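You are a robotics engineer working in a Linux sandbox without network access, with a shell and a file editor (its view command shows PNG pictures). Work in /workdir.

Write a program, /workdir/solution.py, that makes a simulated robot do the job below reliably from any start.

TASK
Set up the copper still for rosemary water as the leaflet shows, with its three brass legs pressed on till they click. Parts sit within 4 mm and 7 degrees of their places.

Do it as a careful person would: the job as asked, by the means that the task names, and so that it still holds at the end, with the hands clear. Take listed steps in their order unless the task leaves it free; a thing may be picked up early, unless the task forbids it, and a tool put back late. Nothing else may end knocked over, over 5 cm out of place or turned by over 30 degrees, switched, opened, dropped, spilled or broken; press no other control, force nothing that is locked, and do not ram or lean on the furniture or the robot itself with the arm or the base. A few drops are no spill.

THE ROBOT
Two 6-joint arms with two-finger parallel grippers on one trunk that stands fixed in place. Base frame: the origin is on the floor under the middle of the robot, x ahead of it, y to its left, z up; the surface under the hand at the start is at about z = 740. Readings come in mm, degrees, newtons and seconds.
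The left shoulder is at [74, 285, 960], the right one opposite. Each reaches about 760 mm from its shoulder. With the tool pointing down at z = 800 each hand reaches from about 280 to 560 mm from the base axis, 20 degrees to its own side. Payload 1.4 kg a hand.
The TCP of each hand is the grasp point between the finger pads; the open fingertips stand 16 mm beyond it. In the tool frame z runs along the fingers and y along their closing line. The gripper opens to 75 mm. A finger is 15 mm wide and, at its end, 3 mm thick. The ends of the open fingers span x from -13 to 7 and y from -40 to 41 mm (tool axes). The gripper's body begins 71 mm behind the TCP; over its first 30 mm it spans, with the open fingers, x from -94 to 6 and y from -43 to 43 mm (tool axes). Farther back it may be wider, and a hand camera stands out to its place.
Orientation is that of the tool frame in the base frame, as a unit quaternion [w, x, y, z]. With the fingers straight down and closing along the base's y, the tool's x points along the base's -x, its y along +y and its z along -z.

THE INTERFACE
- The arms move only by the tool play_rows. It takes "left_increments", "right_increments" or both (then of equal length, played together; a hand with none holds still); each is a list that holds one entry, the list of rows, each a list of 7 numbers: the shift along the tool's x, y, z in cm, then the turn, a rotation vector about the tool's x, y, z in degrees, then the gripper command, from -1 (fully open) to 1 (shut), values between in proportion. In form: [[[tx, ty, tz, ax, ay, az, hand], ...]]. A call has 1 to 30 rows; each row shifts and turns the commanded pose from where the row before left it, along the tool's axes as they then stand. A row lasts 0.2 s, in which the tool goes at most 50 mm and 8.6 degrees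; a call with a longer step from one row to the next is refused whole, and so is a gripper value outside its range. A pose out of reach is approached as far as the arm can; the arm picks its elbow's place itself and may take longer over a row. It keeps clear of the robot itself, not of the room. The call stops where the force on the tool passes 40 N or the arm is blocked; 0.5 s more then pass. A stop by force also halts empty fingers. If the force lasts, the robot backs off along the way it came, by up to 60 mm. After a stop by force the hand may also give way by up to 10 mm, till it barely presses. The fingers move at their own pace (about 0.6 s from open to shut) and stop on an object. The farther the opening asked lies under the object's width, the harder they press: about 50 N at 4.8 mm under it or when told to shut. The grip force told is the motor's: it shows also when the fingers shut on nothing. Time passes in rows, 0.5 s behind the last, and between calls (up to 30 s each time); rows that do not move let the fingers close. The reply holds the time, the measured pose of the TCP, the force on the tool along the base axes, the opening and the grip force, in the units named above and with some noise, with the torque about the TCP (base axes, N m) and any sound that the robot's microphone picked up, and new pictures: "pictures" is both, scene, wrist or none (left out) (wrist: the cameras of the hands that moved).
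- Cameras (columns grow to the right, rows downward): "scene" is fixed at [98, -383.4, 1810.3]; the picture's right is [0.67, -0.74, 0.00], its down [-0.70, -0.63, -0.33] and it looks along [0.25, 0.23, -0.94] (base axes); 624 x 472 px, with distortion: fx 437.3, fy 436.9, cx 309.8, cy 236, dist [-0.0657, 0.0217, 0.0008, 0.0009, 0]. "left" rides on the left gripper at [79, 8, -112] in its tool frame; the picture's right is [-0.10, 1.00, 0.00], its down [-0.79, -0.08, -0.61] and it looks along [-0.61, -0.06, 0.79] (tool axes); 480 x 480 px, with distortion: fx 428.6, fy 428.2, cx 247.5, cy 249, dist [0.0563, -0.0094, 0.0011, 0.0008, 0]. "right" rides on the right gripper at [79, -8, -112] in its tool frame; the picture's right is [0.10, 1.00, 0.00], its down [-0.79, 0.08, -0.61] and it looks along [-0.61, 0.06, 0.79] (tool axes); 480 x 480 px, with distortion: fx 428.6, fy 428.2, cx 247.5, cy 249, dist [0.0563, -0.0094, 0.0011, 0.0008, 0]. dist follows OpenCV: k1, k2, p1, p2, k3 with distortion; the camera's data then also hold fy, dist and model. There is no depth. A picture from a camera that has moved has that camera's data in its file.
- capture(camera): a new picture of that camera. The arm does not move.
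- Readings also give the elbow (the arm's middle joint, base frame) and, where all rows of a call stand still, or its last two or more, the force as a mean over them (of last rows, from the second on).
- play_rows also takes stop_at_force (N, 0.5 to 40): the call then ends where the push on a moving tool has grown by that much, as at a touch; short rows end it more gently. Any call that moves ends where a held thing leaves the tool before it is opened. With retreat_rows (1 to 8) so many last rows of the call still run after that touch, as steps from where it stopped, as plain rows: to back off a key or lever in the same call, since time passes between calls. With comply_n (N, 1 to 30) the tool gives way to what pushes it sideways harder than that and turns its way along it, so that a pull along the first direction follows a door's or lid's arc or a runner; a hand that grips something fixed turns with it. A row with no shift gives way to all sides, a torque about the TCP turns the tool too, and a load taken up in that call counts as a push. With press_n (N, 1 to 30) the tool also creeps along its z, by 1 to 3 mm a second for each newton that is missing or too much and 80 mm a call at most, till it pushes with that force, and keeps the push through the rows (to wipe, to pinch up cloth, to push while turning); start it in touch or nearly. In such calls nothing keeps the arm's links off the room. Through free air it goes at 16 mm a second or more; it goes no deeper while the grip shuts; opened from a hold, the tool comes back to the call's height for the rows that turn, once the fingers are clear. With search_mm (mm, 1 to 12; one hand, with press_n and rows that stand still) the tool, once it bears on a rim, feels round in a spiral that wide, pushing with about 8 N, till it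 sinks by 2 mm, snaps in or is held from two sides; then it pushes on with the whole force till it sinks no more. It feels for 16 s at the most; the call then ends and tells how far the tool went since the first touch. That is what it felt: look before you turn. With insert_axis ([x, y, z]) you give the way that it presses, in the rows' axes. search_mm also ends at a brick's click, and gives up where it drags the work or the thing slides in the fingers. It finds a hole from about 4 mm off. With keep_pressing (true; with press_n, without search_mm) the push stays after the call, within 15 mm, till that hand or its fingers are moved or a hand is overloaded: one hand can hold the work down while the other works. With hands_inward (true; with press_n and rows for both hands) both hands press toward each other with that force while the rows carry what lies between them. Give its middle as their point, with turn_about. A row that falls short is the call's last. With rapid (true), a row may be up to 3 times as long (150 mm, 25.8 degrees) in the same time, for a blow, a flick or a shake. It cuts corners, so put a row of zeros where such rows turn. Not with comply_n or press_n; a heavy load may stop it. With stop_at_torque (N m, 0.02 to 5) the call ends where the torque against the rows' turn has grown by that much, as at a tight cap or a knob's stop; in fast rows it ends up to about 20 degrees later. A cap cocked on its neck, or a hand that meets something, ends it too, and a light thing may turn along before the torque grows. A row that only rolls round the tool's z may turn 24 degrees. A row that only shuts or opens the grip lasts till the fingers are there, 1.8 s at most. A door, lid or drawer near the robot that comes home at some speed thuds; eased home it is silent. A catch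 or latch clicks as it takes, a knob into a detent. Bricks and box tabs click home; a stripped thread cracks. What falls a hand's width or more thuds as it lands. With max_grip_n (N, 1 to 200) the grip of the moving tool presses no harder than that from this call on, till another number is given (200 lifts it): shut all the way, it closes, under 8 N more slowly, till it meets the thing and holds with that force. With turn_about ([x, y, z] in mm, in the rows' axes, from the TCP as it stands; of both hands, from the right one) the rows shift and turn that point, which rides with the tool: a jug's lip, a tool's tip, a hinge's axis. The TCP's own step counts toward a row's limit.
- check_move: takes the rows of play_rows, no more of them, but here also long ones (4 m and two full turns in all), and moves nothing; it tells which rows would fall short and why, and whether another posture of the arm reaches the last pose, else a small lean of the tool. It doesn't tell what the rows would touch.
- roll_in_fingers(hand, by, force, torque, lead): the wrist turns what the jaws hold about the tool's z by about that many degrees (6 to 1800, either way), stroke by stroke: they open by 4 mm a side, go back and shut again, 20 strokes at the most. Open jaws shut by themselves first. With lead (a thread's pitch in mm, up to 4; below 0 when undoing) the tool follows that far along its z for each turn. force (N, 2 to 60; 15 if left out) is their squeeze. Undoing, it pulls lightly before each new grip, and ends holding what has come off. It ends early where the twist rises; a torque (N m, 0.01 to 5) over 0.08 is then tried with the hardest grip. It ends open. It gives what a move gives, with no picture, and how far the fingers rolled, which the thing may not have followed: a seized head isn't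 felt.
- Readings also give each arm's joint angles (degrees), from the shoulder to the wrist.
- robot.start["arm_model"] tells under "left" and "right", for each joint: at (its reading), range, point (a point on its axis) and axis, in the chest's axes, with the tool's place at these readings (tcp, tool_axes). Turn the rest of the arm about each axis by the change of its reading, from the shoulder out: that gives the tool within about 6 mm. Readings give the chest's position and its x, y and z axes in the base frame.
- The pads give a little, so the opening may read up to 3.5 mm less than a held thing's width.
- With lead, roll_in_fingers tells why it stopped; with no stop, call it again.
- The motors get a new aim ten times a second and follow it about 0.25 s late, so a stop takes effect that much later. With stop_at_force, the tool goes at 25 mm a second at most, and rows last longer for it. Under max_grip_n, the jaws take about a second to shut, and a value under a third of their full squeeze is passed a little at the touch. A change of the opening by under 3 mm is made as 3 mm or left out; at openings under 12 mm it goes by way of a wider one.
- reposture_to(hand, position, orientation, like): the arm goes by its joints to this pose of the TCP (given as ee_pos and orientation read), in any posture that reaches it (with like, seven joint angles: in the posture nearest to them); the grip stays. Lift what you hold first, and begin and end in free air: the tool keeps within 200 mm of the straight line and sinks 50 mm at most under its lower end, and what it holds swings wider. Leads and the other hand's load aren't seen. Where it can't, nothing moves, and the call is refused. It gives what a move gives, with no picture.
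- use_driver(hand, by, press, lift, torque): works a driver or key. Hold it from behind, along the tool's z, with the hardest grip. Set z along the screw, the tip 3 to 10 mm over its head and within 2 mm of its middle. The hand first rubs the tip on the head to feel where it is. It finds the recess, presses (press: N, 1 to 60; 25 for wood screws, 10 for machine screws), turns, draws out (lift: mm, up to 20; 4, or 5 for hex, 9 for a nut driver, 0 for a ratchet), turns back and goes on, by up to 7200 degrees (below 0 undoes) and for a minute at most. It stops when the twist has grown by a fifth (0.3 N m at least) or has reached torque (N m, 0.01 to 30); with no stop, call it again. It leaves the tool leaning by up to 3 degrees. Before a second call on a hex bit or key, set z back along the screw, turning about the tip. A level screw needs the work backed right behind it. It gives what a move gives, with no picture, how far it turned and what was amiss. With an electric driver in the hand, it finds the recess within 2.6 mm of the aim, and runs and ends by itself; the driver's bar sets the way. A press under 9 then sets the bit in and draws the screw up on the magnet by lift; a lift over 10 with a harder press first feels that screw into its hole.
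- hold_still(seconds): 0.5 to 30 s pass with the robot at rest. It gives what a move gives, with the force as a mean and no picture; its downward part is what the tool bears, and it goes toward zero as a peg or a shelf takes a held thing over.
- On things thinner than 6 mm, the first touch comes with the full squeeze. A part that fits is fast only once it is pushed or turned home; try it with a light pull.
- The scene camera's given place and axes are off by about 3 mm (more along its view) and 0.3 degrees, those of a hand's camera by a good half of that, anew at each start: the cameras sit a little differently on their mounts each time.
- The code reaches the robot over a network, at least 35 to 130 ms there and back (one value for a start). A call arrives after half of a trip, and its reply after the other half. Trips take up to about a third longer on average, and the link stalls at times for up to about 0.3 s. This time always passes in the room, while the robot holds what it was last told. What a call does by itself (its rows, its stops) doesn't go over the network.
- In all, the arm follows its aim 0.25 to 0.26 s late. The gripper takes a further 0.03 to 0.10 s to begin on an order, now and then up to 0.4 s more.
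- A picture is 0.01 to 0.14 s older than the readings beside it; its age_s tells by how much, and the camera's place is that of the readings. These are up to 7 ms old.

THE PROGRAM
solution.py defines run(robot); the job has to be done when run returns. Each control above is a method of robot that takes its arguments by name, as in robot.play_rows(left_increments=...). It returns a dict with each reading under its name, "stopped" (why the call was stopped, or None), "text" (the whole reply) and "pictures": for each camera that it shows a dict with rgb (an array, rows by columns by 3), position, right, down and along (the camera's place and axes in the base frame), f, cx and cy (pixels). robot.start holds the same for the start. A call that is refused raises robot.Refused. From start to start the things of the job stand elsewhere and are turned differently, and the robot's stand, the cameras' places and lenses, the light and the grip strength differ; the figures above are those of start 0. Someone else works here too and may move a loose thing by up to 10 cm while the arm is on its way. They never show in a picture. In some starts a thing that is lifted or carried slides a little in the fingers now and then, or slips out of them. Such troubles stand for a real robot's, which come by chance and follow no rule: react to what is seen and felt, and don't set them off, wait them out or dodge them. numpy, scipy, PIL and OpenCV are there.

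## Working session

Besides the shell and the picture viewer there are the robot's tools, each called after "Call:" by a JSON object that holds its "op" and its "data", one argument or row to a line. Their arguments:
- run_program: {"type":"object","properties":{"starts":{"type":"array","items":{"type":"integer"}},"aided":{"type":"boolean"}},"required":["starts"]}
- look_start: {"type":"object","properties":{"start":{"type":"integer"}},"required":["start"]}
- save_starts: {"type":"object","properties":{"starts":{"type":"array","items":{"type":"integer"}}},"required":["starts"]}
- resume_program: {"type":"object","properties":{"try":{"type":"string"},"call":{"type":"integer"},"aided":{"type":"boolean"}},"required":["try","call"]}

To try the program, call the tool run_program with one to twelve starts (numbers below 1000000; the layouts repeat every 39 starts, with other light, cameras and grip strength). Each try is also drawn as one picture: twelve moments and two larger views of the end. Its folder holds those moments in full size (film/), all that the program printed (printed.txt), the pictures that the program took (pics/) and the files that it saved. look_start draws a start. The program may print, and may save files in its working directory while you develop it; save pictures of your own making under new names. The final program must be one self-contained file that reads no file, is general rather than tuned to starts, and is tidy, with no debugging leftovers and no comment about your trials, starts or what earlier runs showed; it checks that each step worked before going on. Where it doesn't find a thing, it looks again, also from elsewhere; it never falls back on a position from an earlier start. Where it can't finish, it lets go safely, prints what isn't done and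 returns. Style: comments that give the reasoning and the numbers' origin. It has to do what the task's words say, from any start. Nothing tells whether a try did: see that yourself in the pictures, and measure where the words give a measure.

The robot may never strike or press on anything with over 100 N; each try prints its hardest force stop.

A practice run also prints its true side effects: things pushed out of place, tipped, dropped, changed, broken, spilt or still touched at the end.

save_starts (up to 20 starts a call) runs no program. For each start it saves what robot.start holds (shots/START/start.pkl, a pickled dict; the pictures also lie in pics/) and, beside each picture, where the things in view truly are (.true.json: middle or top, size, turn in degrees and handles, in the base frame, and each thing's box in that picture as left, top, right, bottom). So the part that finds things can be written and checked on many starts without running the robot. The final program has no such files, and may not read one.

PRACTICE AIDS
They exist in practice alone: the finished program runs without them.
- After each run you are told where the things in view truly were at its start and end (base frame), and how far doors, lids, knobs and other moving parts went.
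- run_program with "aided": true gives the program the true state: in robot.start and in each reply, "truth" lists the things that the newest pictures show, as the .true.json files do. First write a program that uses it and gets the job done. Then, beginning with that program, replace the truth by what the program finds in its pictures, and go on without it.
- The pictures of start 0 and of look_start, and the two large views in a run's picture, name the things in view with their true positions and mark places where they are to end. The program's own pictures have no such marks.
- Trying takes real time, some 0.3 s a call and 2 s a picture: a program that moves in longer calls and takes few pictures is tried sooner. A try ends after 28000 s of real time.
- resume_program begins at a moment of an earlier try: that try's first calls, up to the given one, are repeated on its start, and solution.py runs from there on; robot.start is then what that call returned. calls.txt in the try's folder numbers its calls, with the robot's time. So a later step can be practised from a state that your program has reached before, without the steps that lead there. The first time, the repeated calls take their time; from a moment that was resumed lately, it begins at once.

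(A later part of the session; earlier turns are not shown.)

```bash
cd /workdir && cat src/c_parts.py src/e_belief.py src/f_arm.py
```

```text
# ----------------------------------------------------------------------------------------------
# The kit. Each part's frame has its origin under its middle and z up as it sits in the still.
# Overall sizes are the kit's; the profiles were fitted to close pictures of the parts.
# ----------------------------------------------------------------------------------------------
class Kind:
    """grips: zones for the pads, best first: lowest and highest z, width, distance from the axis.
    folds: in how many turns about z it looks alike (0: round). lies: its axis' tilts when lying."""

    def __init__(self, name, pieces, grips=(), folds=0, lies=(), squeeze=30, stands=True):
        self.name, self.shape, self.grips = name, Shape(*pieces), grips
        self.folds, self.lies, self.squeeze, self.stands = folds, lies, squeeze, stands

    def attitudes(self):
        """The turns in which it may rest, close enough together for its edges to take over."""
        step = min(20, 1200 / self.shape.radius)
        yaws = [np.arange(0, 360 / self.folds, step) if self.folds else [0]] + [
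            np.arange(0, 360, step) if tilt < 180 else [0] for tilt in self.lies]
        return np.concatenate([about(Z, yaw) @ about(X, tilt) for yaw, tilt in zip(yaws, (0, *self.lies))])

    def lowest(self, R):
        return (self.shape.corners @ R[2]).min()


def on(x, y=0.0, z=0.0):
    return pose(p=(x, y, z))


def gloom(radius, low, high):
    """Fills a deep hollow, where nothing has its own colour or can be made out."""
    return Lathe((0, low, OTHER), (radius, low), (radius, high), (0, high), plain=True, trust=0)


TABLE_TOP, BOARD_TOP = 740, 748
BIG_RING, SMALL_RING = on(-68, 0, 20), on(66, 0, 20)
PINS = [pose(p=46 * direction(a)) for a in (0, 120, 240)]
ARCH = np.array([(-67, 0, 20), (-67, 0, 34), (-65.3, 0, 40.5), (-60.5, 0, 45.3), (-54, 0, 47)])
ARCH = np.r_[ARCH, ARCH[::-1] * [-1, 1, 1]]

PLINTH = Kind("plinth", [
    Box((-135, -64.8, 0), (135, 64.8, 19.8), WOOD, 2.8),
    Lathe((45.5, 0, WOOD), (45.5, 7, STEEL), (42.4, 7), (41.1, 4, WOOD), (41.1, 0), at=BIG_RING),
    Lathe((21.5, 0, WOOD), (21.5, 7, STEEL), (18.9, 7), (17.9, 4.8, WOOD), (17.9, 0), at=SMALL_RING),
    *[Lathe((3.5, 0, WOOD), (3.5, 10.4, STEEL), (2.9, 12), (0, 12), at=SMALL_RING @ pin) for pin in PINS]], folds=1)
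HOLDERS = Shape(*[Lathe((outer, 8, MAT), (outer, top), (inner, top), (inner, 8), at=on(x, y), trust=0.3)
                  for x, y, inner, outer, top in ((-105, 67, 4.5, 8.5, 20), (-105, -67, 4.5, 8.5, 20),
                                                  (-110, -265, 6, 11, 20), (-100, -340, 3.5, 8.5, 21),
                                                  (0, -350, 5, 10, 27))])
BOARD = Kind("board", [Box((-160, -400, 0), (160, 400, 8), MAT, 1.5), *HOLDERS.lathes], folds=1)
BOILER = Kind("boiler", [Lathe(
    (0, 0, COPPER), (39.2, 0), (40.1, 1), (40.1, 7.2), (42, 12), (44.8, 17), (46.4, 22), (46.7, 28), (45.3, 34),
    (42.5, 40), (36.5, 46), (25.1, 54), (25.1, 70), (23, 70), (22.3, 53), (43, 28), (38, 3), (0, 3))],
    [(57, 70, 50, 0)], squeeze=40)
BOTTLE = Kind("bottle", [Lathe(
    (0, 0, BLUE), (15.6, 0), (16.8, 1.2), (16.8, 33.6), (9, 41.2), (9, 54), (6, 54), (6, 42), (0, 42))],
    [(43.5, 54, 18, 0), (15, 33, 34, 0)], lies=(90,))
SEAL = Kind("seal", [Lathe((25.7, 0, RED), (29, 0), (29, 11), (22, 11), (22, 8), (25.7, 8), (25.7, 0))],
            [(5, 11, 8, 25)], squeeze=15)
CONE = Kind("drip cone", [Lathe(
    (0, 0, WHITE), (4.2, 0), (5.2, 1), (5.2, 11), (7.8, 11), (14.3, 22), (15.9, 27), (15.9, 33), (13.8, 33),
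    (11.5, 23), (2.5, 13), (0, 13))], [(23, 33, 32, 0)], lies=(66,), squeeze=20, stands=False)
COLUMN = Kind("column", [Lathe(
    (17.4, 0, BRASS), (20, 0), (21.2, 1.2), (21.2, 12, COPPER), (25, 12), (25, 24.2), (25.8, 25.4), (25, 26.6),
    (25, 42.3), (25.8, 43.5), (25, 44.7), (25, 62), (22.9, 62), (22.3, 12, BRASS), (17.4, 12), (17.4, 0)),
    gloom(22, 14, 50)],
    [(42, 62, 50, 0), (24, 44, 50, 0)], lies=(90,))
BASKET = Kind("herb basket", [Lathe(
    (0, 0, MIRROR), (19.4, 0), (20.6, 1.2), (20.6, 28.4, STEEL), (18.1, 28.4), (18.1, 22, HERB), (3, 22, OTHER),
    (3, 48.8, BLACK), (6, 48.8), (6, 63), (4.8, 64), (0, 64))], [(52, 64, 12, 0), (8, 28, 41, 0)], lies=(90, 112))
DOME = Kind("dome", [Lathe(
    (0, 44, COPPER), (17.5, 12, BRASS), (17.5, 0), (20, 0), (21.2, 1.2), (21.2, 12, COPPER), (25.2, 12), (27.2, 17),
    (28.8, 23), (28.2, 29), (25.8, 35), (21.3, 40), (11, 45), (8.6, 47.5), (8, 50, BRASS), (8, 62), (6.3, 62),
    (4.6, 60, COPPER), (4.6, 52), (0, 52))], [(51, 62, 16, 0), (16, 34, 58, 0)], lies=(125, 72))
LEG = Kind("leg", [Lathe(
    (0, 13, BRASS), (4.2, 13), (4.2, 1.5), (5.5, 0), (7, 0), (7, 92), (4, 92), (4, 99), (2.2, 101), (0, 101))],
    [(70, 92, 14, 0)], lies=(90,), squeeze=60)
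CRADLE = Kind("cradle", [
    Lathe((8.2, 0, BLACK), (40.4, 0), (40.4, 5), (34.5, 5), (34.5, 17), (31.9, 17), (30.6, 15), (30.6, 5), (8.2, 5),
          (8.2, 0)),
    *[Lathe((4.8, 0, BLACK), (9, 0), (9, 7), (4.8, 7), (4.8, 0), at=pin) for pin in PINS]],
    [(9, 17, 69, 0), (10, 17, 5, 32)], folds=3)
COOLER = Kind("cooler", [Lathe(
    (4.6, 0, COPPER), (28.4, 0), (29.6, 1.2), (29.6, 56), (30.7, 58), (29.7, 60), (26.7, 60), (26.7, 3), (4.6, 3),
    (4.6, 0))], [(40, 60, 60, 0), (22, 42, 60, 0)], lies=(90,))
COIL = Kind("coil", [
    Lathe((0, 0, COPPER), (3.1, 0), (4.1, 1), (4.1, 18, BRASS), (14.1, 18), (14.1, 23.2), (0, 23.2)),
    Lathe((14, 25.5, COPPER), (19.8, 25.5), (21.8, 29.5), (21.8, 64), (19.8, 68), (14, 68), (14, 25.5), plain=True, trust=0.15),
    Lathe((4.9, 66, COPPER), (4.9, 79.7, BRASS), (8, 79.7), (8, 93), (6.3, 93), (4.5, 91, COPPER), (4.5, 83), (0, 83))],
    [(80, 93, 16, 0), (38, 60, 44, 0)], lies=(90,), stands=False)
PIPE = Kind("pipe", [
    *[rod(a, b, 5.3, COPPER) for a, b in zip(ARCH, ARCH[1:])],
    Lathe((7, 49, BRASS), (7, 68), (4.6, 68), (3.2, 66.5, COPPER), (3.2, 57), (0, 57)),
    *[Lathe((0, 0, BRASS), (2.5, 0), (3.8, 1.5), (3.8, 10.8), (7.4, 10.8), (7.4, 19.8), (0, 19.8), at=on(x))
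      for x in (-67, 67)]], [(55, 68, 14, 0)], folds=2, lies=(90,), squeeze=40, stands=False)
THERMOMETER = Kind("thermometer", [Lathe(
    (0, 0, STEEL), (2.3, 0), (2.3, 13.7), (5.9, 13.7), (5.9, 18.3), (15, 18.3), (15, 28.5), (13.4, 30, WHITE), (0, 30))],
    [(19.5, 30, 30, 0)], lies=(90, 40, 180), squeeze=20, stands=False)

# What stands round the board, from the middle of its underside: table, wall, shelves, a cloth, and
# the wedge that the leaning leaflet stays within however it is turned.
TABLE_SHAPE = Shape(Box((-215, -665, -30), (640, 550, 0), TABLE), rod((385, -550, 0), (385, -550, 75), 125, OTHER))
AROUND = Shape(Box((-900, -900, 0), (900, -660, 900)), Box((150, 590, 0), (900, 900, 250)),
               Hull([(x, y, z) for x, z in ((182, 0), (335, 270), (600, 0), (600, 270)) for y in (-290, 240)], OTHER),
               rod((600, 0, 0), (600, 0, 1), 1, OTHER))
# The robot's own platform and mast, in the base frame.
STAND = Shape(Box((-120, -452, 793), (166, 452, 861)), rod((0, 0, 860), (0, 0, 1500), 45, OTHER),
              *[rod((60, y, 860), (60, y, 1000), 50, OTHER) for y in (-300, 300)])
# Until the table has been seen, the hands keep above the tallest part and over the near half.
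UNSEEN = Shape(Box((168, -900, 700), (900, 900, 860)), rod((168, 0, 700), (168, 0, 701), 1, OTHER))
FAR_HALF = Shape(Box((530, -900, 700), (900, 900, 1020)), Box((0, -900, 700), (900, -600, 1500)), rod((530, 0, 700), (530, 0, 701), 1, OTHER))


class Step:
    """A part and its seat. Each mate names what bears it, a point of that, and the part's point
    that comes to lie there. It slides `depth` mm into its fit, and is lowered `drop` mm in all."""

    def __init__(self, name, kind, mates, depth, drop=0, clicks=False):
        self.name, self.kind, self.mates, self.depth, self.clicks = name, kind, mates, depth, clicks
        self.rise = max(depth, drop) + 18


FOOT = (0, 0, 0)
# The leaflet's steps 2 to 13; its first is the plinth, which stands ready.
STEPS = [
    Step("boiler", BOILER, [("plinth", BIG_RING[:3, 3], FOOT)], 7),
    Step("bottle", BOTTLE, [("plinth", SMALL_RING[:3, 3], FOOT)], 7, 12),
    Step("lower seal", SEAL, [("boiler", (0, 0, 62), FOOT)], 8),
    Step("drip cone", CONE, [("bottle", (0, 0, 43), FOOT)], 11),
    Step("column", COLUMN, [("lower seal", (0, 0, -1), FOOT)], 12),
    Step("herb basket", BASKET, [("column", (0, 0, 15), FOOT)], 47),
    Step("upper seal", SEAL, [("column", (0, 0, 54), FOOT)], 8, 22),
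    Step("dome", DOME, [("upper seal", (0, 0, -1), FOOT)], 12, 23),
    *[Step(f"leg {i + 1}", LEG, [("plinth", (SMALL_RING @ pin)[:3, 3], FOOT)], 12, clicks=True)
      for i, pin in enumerate(PINS)],
    Step("cradle", CRADLE, [(f"leg {i + 1}", (0, 0, 92), pin[:3, 3]) for i, pin in enumerate(PINS)], 9),
    Step("cooler", COOLER, [("cradle", (0, 0, 5), FOOT)], 12),
    Step("coil", COIL, [("cooler", (0, 0, 3), (0, 0, 18))], 18, 75),
    Step("pipe", PIPE, [("dome", (0, 0, 62), (-67, 0, 10.8)), ("coil", (0, 0, 93), (67, 0, 10.8))], 11),
    Step("thermometer", THERMOMETER, [("pipe", (0, 0, 68), (0, 0, 13.7))], 14)]


# ----------------------------------------------------------------------------------------------
# What is known: one Kalman filter over the errors of both arms, their cameras and all things.
# The readings are off by degrees, but by a few fixed causes, which sightings of the plinth reveal.
# ----------------------------------------------------------------------------------------------
class Belief:
    def __init__(self):
        self.cov, self.members = np.zeros((0, 0)), []

    def add(self, member, spread):
        self.members.append(member)
        self.cov = block_diag(self.cov, np.diag(np.square(spread)))
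        return np.arange(len(self.cov) - len(spread), len(self.cov))

    def relation(self, seen, viewer, offset=np.eye(4)):
        """The matrix from all errors to the step of `seen` against `viewer`, and its covariance."""
        G = adjoint(inv(seen.pose @ offset)) @ (seen.jacobian() - viewer.jacobian())
        return G, G @ self.cov @ G.T + 1e-6 * np.eye(6)

    def learn(self, seen, viewer, found, information):
        """Take in that `seen` is now thought to be at `found` in the viewer's frame."""
        G, S = self.relation(seen, viewer)
        PG = self.cov @ G.T
        for _ in range(3):      # repeated, since a first correction of degrees is not quite linear
            errors = PG @ np.linalg.solve(S, gap(inv(viewer.pose) @ seen.pose, found))
            for member in self.members:
                member.absorb(errors[member.slots])
        self.cov -= PG @ np.linalg.solve(np.eye(6) + information @ S, information) @ PG.T
        self.cov = (self.cov + self.cov.T) / 2


class Frame:
    """An uncertain pose that rides on a parent frame, or stands in the room (parent None)."""

    def __init__(self, belief, parent, local, spread):
        self.belief, self.parent, self.local = belief, parent, local
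        self.slots = belief.add(self, spread)

    @property
    def pose(self):
        return self.local if self.parent is None else self.parent.pose @ self.local

    def jacobian(self):
        """The step of the room's frame that moves this one as each error does."""
        J = np.zeros((6, len(self.belief.cov))) if self.parent is None else self.parent.jacobian()
        J[:, self.slots] += adjoint(self.pose)
        return J

    def absorb(self, step):
        self.local = stepped(self.local, step)

    def doubt(self, spread, at=np.eye(4)):
        """It may have moved by about this step, counted in the frame `at` that rides on it."""
        A = adjoint(at) * spread
        self.belief.cov[np.ix_(self.slots, self.slots)] += A @ A.T

    def reset(self, parent, local, spread, at=np.eye(4)):
        self.parent, self.local = parent, local
        self.belief.cov[self.slots], self.belief.cov[:, self.slots] = 0, 0
        self.doubt(spread, at)

    def attach(self, parent):
        """From now on ride on `parent`, staying where it is."""
        F = np.eye(len(self.belief.cov))
        F[self.slots] = self.belief.relation(self, parent)[0]
        self.belief.cov = F @ self.belief.cov @ F.T
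        self.parent, self.local = parent, inv(parent.pose) @ self.pose


# ----------------------------------------------------------------------------------------------
# One arm: where it truly is, and how to get it somewhere in spite of its soft, sticky joints.
# ----------------------------------------------------------------------------------------------
class Trouble(Exception):
    """Something did not go as planned; the step looks again, also at `things`, and tries anew."""
    things = ()


class Arm(Frame):
    """The frame is the tool's true pose. "Joints" are true angles, "motors" are as they are read."""
    # A joint's true angle is its reading plus five terms; their usual sizes and spreads:
    ERRORS = np.array([[0, 0, 0, 0, 0, 0],                      # a fixed offset
                       [0, 0.05, 0.1, 0.4, 0.7, 0.5],           # sag for each N m of weight
                       [0.17, 0.03, 0, 0.02, 0.06, 0.04],       # play, trailing the last motion
                       [0, 0, 0, 0, 0, 0],                      # play, leaning with the weight
                       [0, 0, 0, 0, 0, 0]])                     # the rest, which drifts as it moves
    SPREADS = np.array([[0.6, 1, 1, 3, 2, 2.5], [0.001, 0.06, 0.1, 0.4, 0.6, 0.6], [0.07, 0.04, 0.04, 0.05, 0.07, 0.07],
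                        [0.001, 0.001, 0.001, 0.1, 0.1, 0.1], [0.05, 0.04, 0.04, 0.08, 0.08, 0.08]])
    DRAG = np.array([0.25, 0.8, 0.6, 0.55, 0.55, 0.45])         # degrees that a sliding joint trails its aim
    # How much the middle and the width of each dead band change from one posture to another.
    LAG_DRIFT = np.array([[0.03, 0.15, 0.15, 0.15, 0.07, 0.04], [0.03, 0.08, 0.08, 0.06, 0.04, 0.03]]).T
    SPRINGS = np.array([80, 80, 80, 10, 10, 10])                # N m a radian by which a joint is off its aim
    OPEN = 75

    def __init__(self, robot, belief, side):
        self.robot, self.side, self.opening = robot, side, self.OPEN
        self.held, self.grasp, self.clicks = None, None, 0
        super().__init__(belief, Frame(belief, None, SHOULDER[side], [4, 4, 4, 0.4, 1.2, 0.1]), None,
                         self.SPREADS.ravel())
        # The hand is off by degrees and yet only by millimetres: with each degree at joint 4 the
        # whole arm lies 4.7 mm farther ahead.
        tie = np.eye(len(belief.cov))
        tie[self.parent.slots[0], self.slots[3]] = 4.7
        belief.cov = tie @ belief.cov @ tie.T
        self.errors, self.play, self.motors = self.ERRORS.copy(), np.zeros(6), None
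        self.lag, self.lag_cov = np.c_[np.zeros(6), self.DRAG], np.tile(np.diag([0.2, 0.2]) ** 2, (6, 1, 1))
        self.read(robot.start)
        data = robot.start["pictures"].get(side) or robot.capture(camera=side)["pictures"][side]
        axes = Rotation.from_matrix(np.array([data["right"], data["down"], data["along"]]).T).as_matrix()
        mount = inv(SHOULDER[side] @ forward(self.motors)[0]) @ pose(axes, data["position"])
        self.camera, self.lens = Frame(belief, self, mount, [1.5, 1.5, 1.5, 0.2, 0.2, 0.2]), Lens(data)
        self.restate(self.motors)

    def terms(self, q, play):
        torque, ones = gravity_torques(q), np.ones_like(q)
        return np.stack([ones, torque, -play * ones, np.tanh(torque / 0.05), ones], -2)

    def absorb(self, step):
        self.errors += step.reshape(5, 6)
        self.joints = self.motors + np.sum(self.now * self.errors, 0)
        self.local = forward(self.joints)[0]

    def jacobian(self):
        J = self.parent.jacobian()
        J[:, self.slots] += np.tile(adjoint(self.parent.pose) @ twists(self.joints), 5) * self.now.ravel()
        return J

    def read(self, reply):
        """Joint angles and tool pose are both rounded; together they give the motors more finely."""
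        self.reply, get = reply, lambda name: np.array(reply[f"{self.side}_{name}"], float)
        q = np.delete(get("joint angles"), 2)
        q = q * [-1, 1, 1, 1, -1, -1] + [0, 0, 0, 0, 180, 0] if self.side == "left" else q
        T = inv(SHOULDER[self.side]) @ pose(Rotation.from_quat(np.roll(get("orientation"), -1)).as_matrix(),
                                            get("ee_pos"))
        J = adjoint(inv(T)) @ twists(q)
        q = q + np.linalg.solve(J.T @ J + 2 * np.eye(6), J.T @ gap(forward(q)[0], T))
        moved = q - (q if self.motors is None else self.motors)
        self.motors, self.width, self.force = q, float(get("gripper_width")), get("force")
        self.clicks += any(sound in str(reply.get("heard")) for sound in ("snap", "click"))
        self.play = np.clip(self.play + moved / np.maximum(self.errors[2], 0.05), -1, 1)
        self.now = self.terms(q, self.play)
        kept, drift = np.exp(-norm(moved) / 25), self.slots[24:]
        self.belief.cov[drift] *= kept
        self.belief.cov[:, drift] *= kept
        self.belief.cov[drift, drift] += (1 - kept ** 2) * self.SPREADS[4] ** 2
        self.absorb(np.r_[np.zeros(24), (kept - 1) * self.errors[4]])

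    def solve(self, T):
        return inverse(inv(self.parent.pose) @ T)

    def tool_at(self, q):
        return self.parent.pose @ forward(q)[0]

    def slack(self, q):
        """Degrees left to the nearest joint's end."""
        q = q - (self.joints - self.motors)
        return np.nan_to_num(np.minimum(q - LOW, HIGH - q).min(-1), nan=-99)

    def restate(self, motors):
        """Tell the robot its aim outright. Rows are only steps from the aim, which is unknown at first
        and after a stop, and creeps away from the sum of the rows over long moves."""
        self.aim = forward(motors)[0]
        T = SHOULDER[self.side] @ self.aim
        with contextlib.suppress(self.robot.Refused):
            self.read(self.robot.reposture_to(
                hand=self.side, position=T[:3, 3].tolist(), like=list(self.reply[f"{self.side}_joint angles"]),
                orientation=np.roll(Rotation.from_matrix(T[:3, :3]).as_quat(), 1).tolist()))

    def send(self, aims, **options):
        """Play a row for each aim of the motors (more, where a step would be too long)."""
        steps = []
        for T in forward(np.clip(aims, LOW + 0.3, HIGH - 0.3))[0]:
            whole = gap(self.aim, T)
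            parts = int(max(norm(whole[:3]) / 48, norm(whole[3:]) / 8.3)) + 1
            between = stepped(self.aim, whole * np.linspace(0, 1, parts + 1)[:, None])
            steps.extend(gap(between[:-1], between[1:]))
            self.aim = T
        rows = np.c_[np.array(steps) * [0.1, 0.1, 0.1, 1, 1, 1], np.full(len(steps), 1 - 2 * self.opening / self.OPEN)]
        for first in range(0, len(rows), 30):
            self.read(self.robot.play_rows(**{f"{self.side}_increments": [rows[first:first + 30].tolist()]}, **options))
            if why := self.reply["stopped"] or "out of reach" in self.reply["text"] and "out of reach":
                self.restate(self.motors)
                raise Trouble(f"the {self.side} arm stopped: {why}")

    def follow(self, path, free=True, **options):
        """Lead the joints along a path, a row for each entry.

        Each aim lies ahead of its joint by the lag that friction needs; a joint that is to stay gets
        an aim in the middle of its dead band. Moves through free air teach the lag."""
        steps = np.diff(path, axis=0, prepend=self.joints[None])
        moving, start = abs(steps).sum(0) > 0.06, self.motors
        sense = np.sign(steps + 1e-3 * steps.sum(0)) * moving
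        aims = path - np.sum(self.terms(path, sense) * self.errors, -2)
        aims = np.where(moving, aims, start) + self.lag[:, 0] + sense * self.lag[:, 1]
        self.send(aims, **options)
        # A joint that slid, whether meant to or not, is now at that side of its dead band; but after
        # a brisk last step it may have overshot.
        moved = self.motors - start
        sense = np.where(moving, sense[-1], np.sign(moved))
        h, slid = np.c_[np.ones(6), sense], (sense * moved > np.where(moving, 0.25, 0.12)) & free
        self.lag_cov += self.LAG_DRIFT[:, None] ** 2 * np.eye(2) * min(1, 0.05 + norm(moved) / 30)
        k = (self.lag_cov @ h[..., None])[..., 0]
        gain = k / (np.sum(k * h, 1) + 0.15 ** 2 + (0.25 * steps[-1]) ** 2)[:, None] * slid[:, None]
        self.lag += gain * np.clip(aims[-1] - self.motors - np.sum(h * self.lag, 1), -0.7, 0.7)[:, None]
        self.lag[:, 1] = np.clip(self.lag[:, 1], 0.5 * self.DRAG, 2 * self.DRAG)
        self.lag_cov -= gain[:, :, None] * k[:, None, :]

    def swing_to(self, q, speed):
        """Straight in joint space at up to `speed` mm a row, easing in and out."""
        T = forward(np.linspace(self.joints, q, 9))[0]
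        steps = norm(gap(T[:-1], T[1:]).reshape(8, 2, 3)).max(0) * 8
        rows = max(1.5 * steps[0] / speed, steps[1] / 5, min(abs(q - self.joints).max() / 2, 24))
        t = np.linspace(0, 1, 5 + int(rows))[1:, None]
        self.follow(self.joints + (q - self.joints) * (0.1 * t + 0.9 * t * t * (3 - 2 * t)))

    def line(self, T, speed):
        whole = gap(self.pose, T)
        shares = np.linspace(0, 1, 3 + int(max(norm(whole[:3]) / speed, norm(whole[3:]) / 4)))[1:, None]
        path = self.solve(stepped(self.pose, whole * shares))
        if self.slack(path).min() < 0:
            raise Trouble(f"the {self.side} arm does not reach")
        return path

    def glide(self, T, speed=6, free=True):
        """Take the tool straight to T."""
        self.follow(self.line(T, speed), free)

    # ---- setting a held part down to half a millimetre ----
    # Straight down, only joints 2 to 4 turn. The others are set beforehand and then stay stuck.
    def fit(self, q, T, free):
        """Joints that bring the held part to T by turning only the `free` ones, and by how much they miss."""
        kind, q = self.held.kind, q.copy()
        # A degree of tilt harms a fit like 0.4 mm; a turn counts by how far it shifts pins and holes.
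        weights = np.array([1, 1, 1, 0.4, 0.4, 0.8 * RAD * kind.shape.radius * (kind.folds > 1)])
        for _ in range(3):
            now = self.tool_at(q) @ self.held.local
            J = (adjoint(inv(now) @ self.parent.pose) @ twists(q))[:, free] * weights[:, None]
            miss = gap(now, T) * weights
            change = np.linalg.solve(J.T @ J + 0.005 * np.eye(len(free)), J.T @ miss)
            q[free] += change
        return q, norm(miss - J @ change)

    def plumb(self, T, free, speed=3, learn=True):
        whole = T[:3, 3] - self.held.pose[:3, 3]
        path = [self.joints]
        for share in np.linspace(1, 0, 3 + int(norm(whole) / speed))[1:]:
            path.append(self.fit(path[-1], shifted(T, -share * whole[2] * Z - share ** 3 * whole * [1, 1, 0]), free)[0])
        self.follow(np.array(path[1:]), learn)

    def trim(self, T):
        """Set joints 1, 5 and 6 for bringing the part to T.

        A joint breaks loose with a jerk, so it cannot make a small step: it takes a run-up instead.
        Where it stops is partly chance, so as few joints as will do are turned, until it is right."""
        scatter = {0: 0.5, 4: 0.35, 5: 0.1}        # mm at the part
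        sets = [list(some) for count in (1, 2, 3) for some in itertools.combinations(scatter, count)]
        lead = np.zeros(6)
        for attempt in range(7):
            if self.fit(self.joints, T, UPRIGHT)[1] < 0.4 + 0.05 * attempt:
                return
            fits = [self.fit(self.joints, T, some + UPRIGHT) for some in sets]
            costs = [norm([miss, *(scatter[j] for j in some)]) + 0.04 * norm(q - self.joints)
                     for some, (q, miss) in zip(sets, fits)]
            some, q = sets[np.argmin(costs)], fits[np.argmin(costs)][0]
            goal, run_up = self.joints.copy(), np.zeros(6)
            goal[some], run_up[some] = q[some] + lead[some], np.array([0.9, 0, 0, 0, 1.5, 2.5])[some]
            if np.any((goal - self.joints)[some] < run_up[some]):
                self.follow(np.linspace(self.joints, goal - run_up, 4)[1:])
            start = np.where(run_up > 0, np.minimum(self.joints, goal - 0.3), self.joints)
            self.follow(np.linspace(start, np.where(run_up > 0, goal, start), 5)[1:])
            lead[some] += 0.6 * (q - self.joints)[some]

    def push(self, force):
        """Press on with the held part. Each joint's aim leads by as much as its spring needs for its
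        share of the force, so that the push is straight; a lower aim for the tool would push askew."""
        lever = adjoint(pose(p=-self.held.pose[:3, 3]) @ self.parent.pose) @ twists(self.joints)
        torques = force @ lever[:3] / RAD / 1000
        lead = torques / self.SPRINGS / RAD + self.lag[:, 0] + np.tanh(torques / 0.1) * self.lag[:, 1]
        self.send(np.linspace(inverse(self.aim), self.motors + lead, 4)[1:])

    def load(self, thing, grasp=None):
        """A new weight in the hand shifts the lags, which have to be learnt again."""
        self.held, self.grasp, self.clicks = thing, grasp, 0
        self.lag_cov[UPRIGHT] += np.diag([0.4, 0.1]) ** 2

    def grip(self, opening, force=200):
        self.opening = opening
        self.send(inverse(self.aim)[None].repeat(2, 0), max_grip_n=force)

    def picture(self):
        """A row that stands still lets the arm settle, and gives the readings with the picture."""
        self.send(inverse(self.aim)[None], pictures="wrist")
        return Picture(self.reply["pictures"][self.side], self.camera.local, round(self.width))

    def body(self, q=None):
        """The arm as (shape, pose) pairs, for the other one to keep clear of and not to look through."""
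        tool, points, axes = forward(self.joints if q is None else q)
        ways = [*np.diff(points[1:5], axis=0), -axes[4]]
        return [(hand_shape(round(self.width)), self.parent.pose @ tool)] + [
            (link, self.parent.pose @ pose(swing(Z, way), point)) for link, way, point in zip(LINKS, ways, points[1:])]


UPRIGHT = [1, 2, 3]     # the joints that move in the arm's upright plane
LINKS = [Shape(rod(-r * Z, (length + r) * Z, r, OTHER)) for length, r in ((264, 48), (252, 50), (74, 42), (58, 38))]
```

```bash
cd /workdir && cat src/g_cell.py src/h_plan.py
```

```text
# ----------------------------------------------------------------------------------------------
# The cell: both arms and all things; looking at them and moving among them.
# ----------------------------------------------------------------------------------------------
class NoWay(Trouble):
    """A move could not be planned; nothing has moved."""


class Thing(Frame):
    def __init__(self, belief, kind, T, spread):
        super().__init__(belief, None, T, spread)
        self.kind, self.shape, self.fast = kind, kind.shape, False

    @property
    def middle(self):
        return apply(self.pose, self.shape.centre)


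class Cell:
    MARGIN = 25         # mm kept free on the way: the arm strays by up to 10 mm, things are known to 5

    def __init__(self, robot):
        self.belief, self.things, self.board, self.plinth = Belief(), [], None, None
        self.arms = [Arm(robot, self.belief, side) for side in ("left", "right")]
        self.placed, self.keep_out = {}, []
        self.random = np.random.default_rng(0)

    def other(self, arm):
        return self.arms[arm is self.arms[0]]

    def add(self, kind, T, spread):
        self.things.append(Thing(self.belief, kind, T, spread))
        return self.things[-1]

    def loose(self):
        return [thing for thing in self.things if thing.kind.grips and thing not in self.placed.values()]

    def scene(self, without=()):
        """(shape, pose) of the table and all that is on it, but for some things."""
        return [(t.shape, t.pose) for t in self.things if t not in without] + (
            [(TABLE_SHAPE, self.board.pose)] if self.board else [])

    def fixed(self, without=()):
        return self.scene(without) + [(STAND, np.eye(4)), (AROUND, self.board.pose) if self.board else (FAR_HALF, np.eye(4))]

    def in_view(self, arm, without=()):
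        return self.scene(without) + [(STAND, np.eye(4))] + self.other(arm).body()

    def obstacles(self, arm):
        return self.fixed((arm.held,)) + self.other(arm).body() + self.keep_out

    # ---- seeing ----
    def sight(self, arm, picture, thing):
        to_camera, cov = inv(arm.camera.pose), self.belief.relation(thing, arm.camera)[1]
        others = [(shape, to_camera @ T) for shape, T in self.in_view(arm, (thing,))]
        fit = functools.partial(Sighting, picture, thing.shape, to_camera @ thing.pose, cov, others)
        best = fit()
        for _ in range(3):      # from far off a fit can catch on a part of the outline only
            if best.visible and best.quality < 0.62 and best.doubt > 2.5:
                best = max(best, fit(self.random.multivariate_normal(np.zeros(6), cov)), key=lambda s: s.quality)
        return best

    def accept(self, arm, thing, sighting):
        self.belief.learn(thing, arm.camera, sighting.pose, sighting.information)

    def look(self, arm, *things, picture=None):
        """Learn from a new picture. Tells for each thing that is in view whether it was found."""
        picture, found = picture or arm.picture(), {}
        for thing in things:
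            sighting = self.sight(arm, picture, thing)
            if not sighting.visible:
                continue
            if (sighting.quality < 0.45 or sighting.surprise > 25) and not thing.fast:
                # It may have slipped or been pushed. Believe that if it explains the picture better.
                before = self.belief.cov.copy()
                thing.doubt([6, 6, 0, 0, 0, 3] if thing.kind is PLINTH else [5, 5, 4, 7, 7, 7 * thing.kind.folds / 3],
                            pose(p=thing.shape.centre))
                moved = self.sight(arm, picture, thing)
                if moved.quality > max(sighting.quality + 0.1 * (sighting.surprise < 25) - 0.02, 0.42):
                    sighting = moved
                else:
                    self.belief.cov = before
            if sighting.quality > 0.33 and sighting.surprise < 40:
                self.accept(arm, thing, sighting)
                found[thing] = True
            elif len(sighting.outline) > 3 * Sighting.FEWEST and not thing.fast:
                found[thing] = False
        return found

    # ---- keeping clear ----
    def balls(self, arm, q, opening, load=False):
        T, points, axes = forward(q)
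        hand = hand_balls(round(opening))
        if load and arm.held:
            skin = apply(arm.held.local, arm.held.shape.skin)
            hand = np.r_[hand, np.c_[skin, np.full(len(skin), 2)]]
        links, radii = link_balls(points, axes)
        centres = np.concatenate([apply(T, hand[:, :3]), links], -2)
        return apply(arm.parent.pose, centres), np.r_[hand[:, 3], radii]

    def clearance(self, arm, q, scene, opening=None, load=False, reach=MARGIN):
        """The least gap (up to `reach`) between the arm and the scene, for each row of joint angles."""
        centres, radii = self.balls(arm, q, arm.width if opening is None else opening, load)
        gaps = np.full(len(q), float(reach))
        for group in (radii <= 12, (radii > 12) & (radii < 35), radii >= 35):
            free = distance_to(scene, centres[:, group], reach + radii[group].max()) - radii[group]
            gaps = np.minimum(gaps, free.min(1))
        # The hand's plate and camera against the arm's own links, which it comes near to by design.
        hand, links = (radii > 12) & (radii < 30), slice(-10, -2)
        own = norm(centres[:, hand, None] - centres[:, None, links]) - radii[hand, None] - radii[links]
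        return np.minimum(gaps, 3 * own.min((1, 2)))

    def route(self, arm, goal):
        """Joint angles to pass on a clear way to `goal`, the shortest through a random road map."""
        if arm.slack(goal) < 0:
            raise NoWay(f"the {arm.side} arm does not reach")
        scene, ends = self.obstacles(arm), np.array([arm.joints, goal])
        marks = np.array([[0, 0, 0], [80, 0, -110], [-44, 0, -240]])        # fingers, camera, wrist
        tight = self.clearance(arm, ends, scene, load=True) - 1.5
        end_marks = apply(arm.tool_at(ends), marks)

        def clear(q, margin):
            # Close to either end the way may be as tight as that end is.
            away = norm(apply(arm.tool_at(q), marks)[:, None] - end_marks).max(-1)
            needed = np.minimum((tight + 0.2 * away).min(1), margin - 1)
            return self.clearance(arm, q, scene, load=True) >= needed

        def length(a, b):
            return norm((a - b) * [7, 7, 5, 4, 3, 2])       # about mm for each degree

        tools = arm.tool_at(ends)
        exits = arm.solve(np.concatenate([shifted(tools @ on(0, 0, -back), up * Z)
                                          for back, up in ((0, 50), (0, 110), (0, 170), (50, 0), (50, 60), (100, 60))]))
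        exits = exits[arm.slack(exits) > 3]
        for count, margin in ((0, self.MARGIN), (50, self.MARGIN), (80, 17), (200, 11)):
            share = self.random.choice([0, 0, 0.25, 0.5, 0.75, 1, 1], (count, 1))
            size = self.random.uniform(0.15, 1.3, (count, 1))
            change = size * self.random.normal([0, -28, 5, 0, 0, 0], [12, 14, 22, 16, 8, 10], (count, 6))
            change[:, 3] -= change[:, 1] + change[:, 2]         # the tool keeps about its pitch
            nodes = np.r_[exits, np.clip(ends[0] + share * (goal - ends[0]) + change, LOW + 8, HIGH - 8)]
            nodes = np.r_[ends, nodes[clear(nodes, margin)]] if count else ends
            costs, checked = length(nodes[:, None], nodes) + 60, set()
            for _ in range(1 + 2 * count):
                before, way = dijkstra(costs, indices=0, return_predecessors=True)[1], [1]
                while way[0] > 0:
                    way.insert(0, before[way[0]])
                if way[0] < 0:
                    break
                for a, b in set(zip(way, way[1:])) - checked:
                    between = np.linspace(nodes[a], nodes[b], 4 + int(length(nodes[a], nodes[b]) / 14))[1:-1]
                    if not clear(between, margin).all():
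                        costs[a, b] = costs[b, a] = 0
                        break
                    checked.add((a, b))
                else:
                    return nodes[way[1:]]
        raise NoWay(f"no clear way for the {arm.side} arm")

    def travel(self, arm, goal):
        for q in self.route(arm, goal):
            arm.swing_to(q, 32 if arm.held else 45)
        arm.restate(inverse(arm.aim))

    def widest(self, arm, q, grasp, without):
        """The opening for a grasp at these joint angles: wide, unless that gets near something."""
        openings = np.linspace(grasp.loose, grasp.gape, 3)
        gaps = [self.clearance(arm, q, self.fixed(without), opening, reach=5).min() for opening in openings]
        return openings[np.argmax(gaps + openings / 8)]

    def park(self, arm):
        """Folded back over its own side of the platform, out of the other arm's way."""
        goal = np.array([15.0 if arm.side == "left" else -15.0, -15, 95, 70, 90, 0])
        if abs(arm.joints - goal).max() > 3:
            self.travel(arm, goal)

    def viewpoint(self, arm, target, distances, elevations, wish=lambda sight, q: 0, without=(), spins=(0,)):
        """Joint angles from which the camera sees `target` in the half that the fingers leave free.

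        `wish` gives a cost for each direction from the target to the camera and its joint angles."""
        azimuth, elevation, distance, spin = grid(np.arange(0, 360, 12), elevations, distances, spins)
        sight = direction(azimuth, elevation)
        ray = arm.camera.local[:3, :3] @ arm.lens.rays(arm.lens.size * [0.5, 0.33])
        level = pose(about(Z, azimuth + 180) @ about(Y, elevation - 90) @ DOWN @ about(Z, spin) @ swing(ray, Z),
                     target + distance[:, None] * sight)
        q = arm.solve(level @ pose(p=-arm.camera.local[:3, 3]))
        cost = wish(sight, q) + distance / 100 + norm(q - arm.joints) / 200 + np.maximum(12 - arm.slack(q), 0) / 6
        blocked = trace([(shape, shifted(T, -target)) for shape, T in self.in_view(arm, without)], sight)[0] < distance
        order = [i for i in np.argsort(cost + 5 * blocked) if arm.slack(q[i]) > 5 and q[i, 2] > 28]
        scene = self.obstacles(arm)
        for first in range(0, len(order), 40):
            some = order[first:first + 40]
            for i in np.array(some)[self.clearance(arm, q[some], scene, load=True) > self.MARGIN - 5]:
                yield q[i]

    def visit(self, arm, choices):
        """Go to the first of these joint angles that there is a way to."""
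        for q in itertools.islice(choices, 4):
            with contextlib.suppress(NoWay):
                self.travel(arm, q)
                return True
        return False


# ----------------------------------------------------------------------------------------------
# Choosing hand and grasp. A grasp is a pose of the tool in the part's frame; each is tried at all
# TURNS about the part's axis, where the part is and where it is to go.
# ----------------------------------------------------------------------------------------------
TURNS = pose(about(Z, np.arange(0, 360, 15)))
STANDOFF = 45       # mm back along the fingers, from where a grasp begins and where it ends
PAD = np.array([(x, 0, z) for z in np.arange(-5, 15.1) for x in np.arange(-22, 6.1)
                if np.interp(-z, -FINGER[:, 0], FINGER[:, 1]) <= x])


class Grasp:
    """The pads reach down to the foot of a zone and lie evenly about the part's axis (or its wall)."""

    def __init__(self, kind, zone, pitch, shallow):
        low, top, self.width, self.offset = zone
        self.gape = min(self.width + 16, Arm.OPEN)      # 8 mm off each side: several times the arm's error
        self.loose = min(self.width + 9, Arm.OPEN)      # where there is less room
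        R = about(Y, -pitch) @ DOWN
        pad = PAD @ R.T
        bearing = pad[pad[:, 2] - pad[:, 2].min() <= top - low]
        self.tools = TURNS @ pose(R, (-bearing[:, 0].mean(), self.offset, low - pad[:, 2].min()))
        self.tools = shifted(self.tools, TURNS[:, :3, 0] * -shallow * np.sign(pitch))
        self.fits = np.ones(len(TURNS), bool)           # only the pads may touch the part
        for opening, back in ((self.width + 5, 0), (self.gape, 0), (self.gape, 15), (self.gape, 30)):
            balls = hand_balls(round(opening))
            gaps = distance_to([(kind.shape, np.eye(4))], apply(self.tools @ on(0, 0, -back), balls[:, :3]), 40)
            self.fits &= np.all(gaps - balls[:, 3] > np.where(balls[:, 3] < 12, 1, 4), 1)
        # From a little off upright the hand's camera sees the part and its seat best.
        self.cost = min(abs(pitch - 15), 75) / 50 + 0.7 * (pitch < 0) + 0.7 * kind.grips.index(zone) + shallow / 5
        self.pitch, self.middle = pitch, (low + top) / 2


@functools.lru_cache(maxsize=None)
def grasps(kind):
    every = [Grasp(kind, zone, pitch, shallow) for zone in kind.grips
             for pitch in range(-130, 151, 10)
             for shallow in ((0, 5) if abs(pitch) >= 45 and kind.lies else (0,))]
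    return [grasp for grasp in every if grasp.fits.any()]


class Planner(Cell):
    def effort(self, arm, tools, opening, rise, without):
        """A cost for each tool pose, also standing off and raised by `rise`; infinite where it cannot be."""
        q = arm.solve(np.stack([tools, tools @ on(0, 0, -STANDOFF), shifted(tools, rise * Z)]))
        slack = arm.slack(q).min(0)
        # Near a joint's end, with the elbow straight or with the wrist folded, small corrections fail.
        cost = (np.maximum(20 - slack, 0) / 10 + np.maximum(55 - q[..., 2].min(0), 0) / 15
                + (abs(q[0, :, 4] - 90) / 50) ** 2 + abs(q[0, :, 5]) / 150)
        cost[(slack < 5) | ~(q[..., 2].min(0) > 24)] = np.inf
        floor = self.scene([t for t in self.things if t is not self.board])
        rest = [piece for piece in self.fixed((self.board, *without)) if piece[0] is not TABLE_SHAPE]
        # The robot keeps clear of its own stand by its readings, not by where the arm truly is.
        stand, read = [(STAND, arm.parent.pose @ inv(SHOULDER[arm.side]))], q - arm.joints + arm.motors
        for pieces, weight, keys in ((floor, 1.5, q[:1]), (rest, 6, q), (stand, 2, read[:1])):
            for key in keys:
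                rows = np.flatnonzero(np.isfinite(cost))
                if len(rows):
                    gaps = self.clearance(arm, key[rows], pieces, opening, reach=15)
                    cost[rows] += np.where(gaps > 0.7, weight / len(keys) / np.maximum(gaps, 0.1), np.inf)
        return cost

    def efforts(self, arm, thing, T, rise):
        """The cost of each grasp at each turn, were the thing at T."""
        every = grasps(thing.kind)
        openings = np.array([grasp.loose for grasp in every])
        tools, cost = np.array([grasp.tools for grasp in every]), np.full((len(every), len(TURNS)), np.inf)
        for opening in set(openings):
            rows = np.array([grasp.fits for grasp in every]) & (openings == opening)[:, None]
            cost[rows] = self.effort(arm, T @ tools[rows], opening, rise, (thing,))
        return cost + np.array([grasp.cost for grasp in every])[:, None] / 2

    def floor_at(self, point):
        for thing, top in ((self.plinth, BOARD_TOP + 20), (self.board, BOARD_TOP)):
            if np.all(abs(apply(inv(thing.pose), point)[:2]) < thing.shape.high[:2]):
                return top
        return TABLE_TOP

    def spots(self, thing):
        """Poses on free parts of the board where a thing can be put down, to be grasped anew."""
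        kind = thing.kind
        points = apply(self.board.pose, np.stack(grid(np.arange(-120, 121, 20), np.arange(-360, 361, 20), [30]), 1))
        room = distance_to(self.scene((thing, self.board))[:-1], points, 90) - kind.shape.radius
        room = np.minimum(room, distance_to([(HOLDERS, self.board.pose)], points - 15 * Z, 90) - kind.shape.radius)
        turns = [np.eye(3)] * kind.stands + [about(Z, yaw) @ about(X, tilt) for tilt in kind.lies[:1]
                                             for yaw in range(0, 360, 45)]
        for _ in range(6):
            best = points[room.argmax()]
            if room.max() < 12:
                break
            room[norm(points - best) < 110] = 0
            for R in turns:
                yield pose(R, np.r_[(best - R @ kind.shape.centre)[:2], BOARD_TOP - kind.lowest(R)])

    def plan(self, thing, seat, rise, shunned=()):
        """The first leg of the cheapest way to the seat: cost, arm, grasp, turn, and the pose to bring it to."""
        alike = len(TURNS) // thing.kind.folds if thing.kind.folds else 1
        every, places, tables = grasps(thing.kind), [thing.pose, seat], []
        for more in ((), self.spots(thing)):
            places += more
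            for i in range(len(tables), len(places)):
                tables.append([self.efforts(arm, thing, places[i], rise if i == 1 else 30) for arm in self.arms])
                for arm, grasp in shunned if i == 0 else ():
                    near = [other.width == grasp.width and abs(other.pitch - grasp.pitch) < 15 for other in every]
                    tables[0][self.arms.index(arm)][near] += 1
            # By place, arm, grasp and class of turns: turns between which the part looks alike count as one.
            costs = np.array(tables).reshape(len(places), 2, len(tables[0][0]), -1, alike).min(3)
            legs = np.array([(start + costs).min((1, 2, 3)) for start in costs]) + 3
            totals, before = dijkstra(np.where(np.isfinite(legs), legs, 0), indices=0, return_predecessors=True)
            if totals[1] < 8:
                break
        if before[1] < 0:
            raise NoWay(f"no hand can bring the {thing.kind.name} to its place")
        goal = 1
        while before[goal]:
            goal = before[goal]
        a, g, c = np.unravel_index((costs[0] + costs[goal]).argmin(), costs[0].shape)
        turn, end = (c + alike * tables[i][a][g, c::alike].argmin() for i in (0, goal))
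        spot = None if goal == 1 else places[goal] @ TURNS[end] @ inv(TURNS[turn])
        return totals[1], self.arms[a], every[g], turn, spot
```

```bash
cd /workdir && cat src/i_survey.py && cat exp/build.sh exp/lg.sh
```

```text
# ----------------------------------------------------------------------------------------------
# Finding things: the plinth, then by it the arms' errors, then the board, then the parts.
# ----------------------------------------------------------------------------------------------
def overlapping(a, b):
    """Whether two (kind, pose) would be the same object."""
    centres = [apply(T, kind.shape.centre) for kind, T in (a, b)]
    return norm((centres[0] - centres[1])[:2]) < 0.6 * (a[0].shape.high[1] + b[0].shape.high[1]) + 4


class Surveyor(Planner):
    def view(self, arm, target, wish=lambda sight, q: 0):
        """Look down at a point from high enough to pass over whatever is not known yet."""
        self.park(self.other(arm))
        choices = self.viewpoint(arm, target, (290, 340, 400, 470), (40, 50, 60, 70, 80), lambda sight, q: (
            wish(sight, q) + 3 * (1 - sight[:, 2]) + abs(q[:, 5]) / 100), (self.plinth,))
        if not self.visit(arm, choices):
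            return []
        picture = arm.picture()
        if self.plinth:
            self.look(arm, self.plinth, picture=picture)
        return [View(picture, arm.camera.pose, self.fixed() * bool(self.board) + self.other(arm).body())]

    def find_plinth(self):
        """It stands level on the board, which fixes the room's height and upright for the filter."""
        plinth = self.add(PLINTH, np.eye(4), np.zeros(6))
        self.things.remove(plinth)
        for (x, y), arm in itertools.product(((480, -40), (400, -120), (560, 60), (560, -160), (400, 120)), self.arms):
            for view in self.view(arm, np.array([x, y, BOARD_TOP])):
                view.include([(TABLE_SHAPE, on(300, 0, BOARD_TOP))])
                for _, T in sorted(view.guesses(PLINTH, lambda point: BOARD_TOP), key=lambda guess: -guess[0])[:6]:
                    plinth.reset(None, T, [20, 20, 0.3, 0.1, 0.1, 5])
                    sighting = self.sight(arm, view.picture, plinth)
                    if sighting.quality > 0.62 and len(sighting.outline) > 250:
                        plinth.doubt([300, 300, 0, 0, 0, 50])       # the guess came from this same picture
                        self.accept(arm, plinth, sighting)
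                        self.things.append(plinth)
                        return plinth
        raise Trouble("the plinth is not to be seen")

    def calibrate(self, arm):
        """Six sightings of the plinth, from postures as unlike as may be, pin the arm's errors down."""
        self.park(self.other(arm))
        postures, views, missed = [arm.joints], [], 0
        for _ in range(16):
            choices = self.viewpoint(
                arm, self.plinth.middle, (290, 350, 420), (35, 50, 65, 80), spins=(-35, 0, 35), without=(self.plinth,),
                wish=lambda sight, q: -norm((q[:, None] - postures) * [1.5, 1, 1, 1, 1, 0.7]).min(1) / 25 * bool(views))
            if not self.visit(arm, choices):
                break
            postures.append(arm.joints)
            picture = arm.picture()
            sighting = self.sight(arm, picture, self.plinth)
            if sighting.quality > 0.6 and sighting.surprise < 50:
                self.accept(arm, self.plinth, sighting)
                views, missed = views + [View(picture, arm.camera.pose, self.other(arm).body())], 0
            elif (missed := missed + 1) % 3 == 0:       # an earlier fit was wrong, or the plinth was moved
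                self.belief.cov[arm.slots, arm.slots] += Arm.SPREADS.ravel() ** 2
                self.plinth.doubt([30, 30, 0, 0, 0, 5])
                views = []
            if len(views) == 6:
                return views[2:]
        raise Trouble(f"the {arm.side} hand's camera does not make out the plinth")

    def find_board(self, views):
        """The rectangle of the board's size that holds the most of its colour; it lies square to the robot."""
        for arm, sign in zip(self.arms[::-1], (-1, 1)):
            for ahead in (-130, 20):
                views += self.view(arm, self.plinth.middle + [ahead, 380 * sign, 0])
        x, y = np.arange(100, 800, 4), np.arange(-700, 700, 4)
        points = np.stack(grid(x, y, [BOARD_TOP]), 1)
        votes, counts = np.zeros((2, len(points)))
        for view in views:
            at = apply(inv(view.camera), points)
            uv = view.picture.project(at)
            seen = view.picture.clear(uv) & (at[:, 2] > 50) & (norm(at) < 700)
            mat, table = (view.picture.likeness(np.full(len(uv), material), uv) for material in (MAT, TABLE))
            votes, counts = votes + seen * (mat - table), counts + seen
        size = (BOARD.shape.high[1::-1] / 2).round().astype(int) + 1
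        total = cv2.blur((votes / np.maximum(counts, 1)).reshape(len(x), len(y)), tuple(size), borderType=0)
        T = pose(p=points[total.argmax()] - 8 * Z)
        self.board = self.add(BOARD, T, [0.5, 0.5, 0.1, 0.02, 0.02, 0.1])
        cov = np.diag([8, 8, 0.3, 0.1, 0.1, 1.5]) ** 2
        self.board.local = agree(views, BOARD, T, [(PLINTH.shape, self.plinth.pose), (TABLE_SHAPE, T)], cov)[1]
        for view in views:
            view.include(self.fixed())
        return views

    def cover(self, views, near, reach, aside):
        """More views, until they show all of the table within `reach` of a point."""
        cells = apply(self.board.pose, np.stack(grid(np.arange(-190, 290, 24), np.arange(-528, 529, 24), [35]), 1))
        cells = cells[(distance_to(self.fixed(), cells, 10) > 5) & (norm((cells - near)[:, :2]) < reach)]
        more = []
        while True:
            for view in views + more:
                cells = cells[~view.shows(cells)]
            if not len(cells):
                return more
            arm = self.arms[not np.any(cells[:, 1] > 0)]
            own = cells[(cells[:, 1] > 0) == (arm.side == "left")]
            crowd = norm(own[:, None] - own) < 110
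            target = own[crowd[crowd.sum(1).argmax()]].mean(0)
            target = own[norm(own - target).argmin()]
            toward = direction(heading(arm.parent.pose[:3, 3] - target) + aside, 55)
            more += self.view(arm, target, lambda sight, q: angle(sight, toward) / 15 * bool(aside))
            cells = cells[norm(cells - target) > 40]

    def identify(self, kinds, views):
        """Add the things of these kinds that the views show, after one more look at each from another side."""
        def choose(finds, least):
            chosen, wanted = [], list(kinds)
            for quality, kind, T in sorted(finds, key=lambda find: -find[0]):
                taken = chosen + [(t.kind, t.pose) for t in self.loose()]
                if quality > least and kind in wanted and not any(overlapping((kind, T), other) for other in taken):
                    chosen.append((kind, T))
                    wanted.remove(kind)
            return chosen

        finds = [(quality, kind, T) for kind in dict.fromkeys(kinds) for quality, T in search(views, kind, self.floor_at)]
        likely = choose(finds, 0.3)
        for kind, T in sorted(likely, key=lambda find: find[1][1, 3]):
            target, others = apply(T, kind.shape.centre), [(k.shape, U) for k, U in likely if U is not T]
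            known = [unit(view.camera[:3, 3] - target) for view in views if view.shows(target[None])[0]] or [Z]
            views += self.view(self.arms[bool(target[1] < 0)], target, lambda sight, q: (
                2 * np.isfinite(trace([(shape, shifted(U, -target)) for shape, U in others], sight)[0])
                - np.minimum(angle(sight[:, None], np.array(known)).min(1), 40) / 12))
        finds = [(kind, *agree(views[::-1], kind, T, [(k.shape, U) for k, U in likely if not overlapping((kind, T), (k, U))]))
                 for quality, kind, T in finds if quality > 0.25]
        for kind, T in choose([(quality, kind, T) for kind, quality, T in finds], 0.38):
            self.add(kind, T, np.zeros(6)).doubt([2, 2, 1.5, 3, 3, kind.folds], pose(p=kind.shape.centre))
            kinds.remove(kind)
            for view in views:
                view.include([(kind.shape, T)])

    def locate(self, kinds, near, views=()):
        """Search for things: round a point, then all over the table, then again from either side."""
        for arm in self.arms:
            self.park(arm)
        views, self.keep_out = list(views), [(UNSEEN, np.eye(4))]
        try:
            for reach, aside in ((140, 0), (2000, 0), (2000, 50), (2000, -50))[len(kinds) > 2:]:
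                if kinds:
                    views += self.cover([] if aside else views, near, reach, aside)
                    self.identify(kinds, views)
        finally:
            self.keep_out = []

    def confirm(self, things):
        """Look at things from up to three sides. Gives those not found, but for any that the still hides."""
        failures = dict.fromkeys([thing for thing in things if not thing.fast], 0)
        for thing in things:
            sides = [Z]
            while thing in failures and len(sides) < 4:
                arms = sorted(self.arms, key=lambda arm: norm(arm.parent.pose[:3, 3] - thing.middle))
                arm = next((arm for arm in arms if not arm.held), arms[0])
                self.park(self.other(arm))
                if not self.visit(arm, self.viewpoint(
                        arm, thing.middle, (240, 300, 380), (20, 35, 50, 65, 80), without=(thing,),
                        wish=lambda sight, q: -np.minimum(angle(sight[:, None], np.array(sides)).min(1), 45) / 15)):
                    break
                sides.append(unit(arm.camera.pose[:3, 3] - thing.middle))
                for other, found in self.look(arm, *dict.fromkeys([self.plinth, *failures])).items():
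                    if other in failures:
                        failures[other] += 1
                        if found:
                            del failures[other]
        return [thing for thing, count in failures.items() if count or thing in self.loose()]

    def follow_plinth(self):
        """It has been shifted, with all that is on it."""
        self.plinth.doubt([50, 50, 0, 0, 0, 15])
        self.keep_out = [(UNSEEN, on(0, 0, 160))]
        try:
            for arm, aside in itertools.product(self.arms, (0, 80, -80)):
                if self.view(arm, self.plinth.middle + aside * Y) and self.belief.relation(self.plinth, self.board)[1][0, 0] < 25:
                    return
        finally:
            self.keep_out = []
        raise Trouble("the plinth is not to be seen")

    def survey(self):
        self.keep_out = [(UNSEEN, np.eye(4))]
        self.plinth = self.placed["plinth"] = self.find_plinth()
        views = self.find_board([view for arm in self.arms for view in self.calibrate(arm)])
        self.locate([step.kind for step in STEPS], self.plinth.middle, views)
#!/bin/bash
cd /workdir; cat src/*.py "$@" > solution.py; python -m py_compile solution.py && wc -l solution.py
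#!/bin/bash
# run from to [regex to keep] 
awk -F'[][ ]' -v a=$2 -v b=$3 '$2>=a && $2<=b' /workdir/runs/$1/log.txt | grep -E "${4:-.}" | sed -E 's/^\[([0-9]+) [0-9]+\]/\1/; s/ +/ /g; s/\[ /[/g; s/ \]/]/g' | cut -c1-${5:-170}
```

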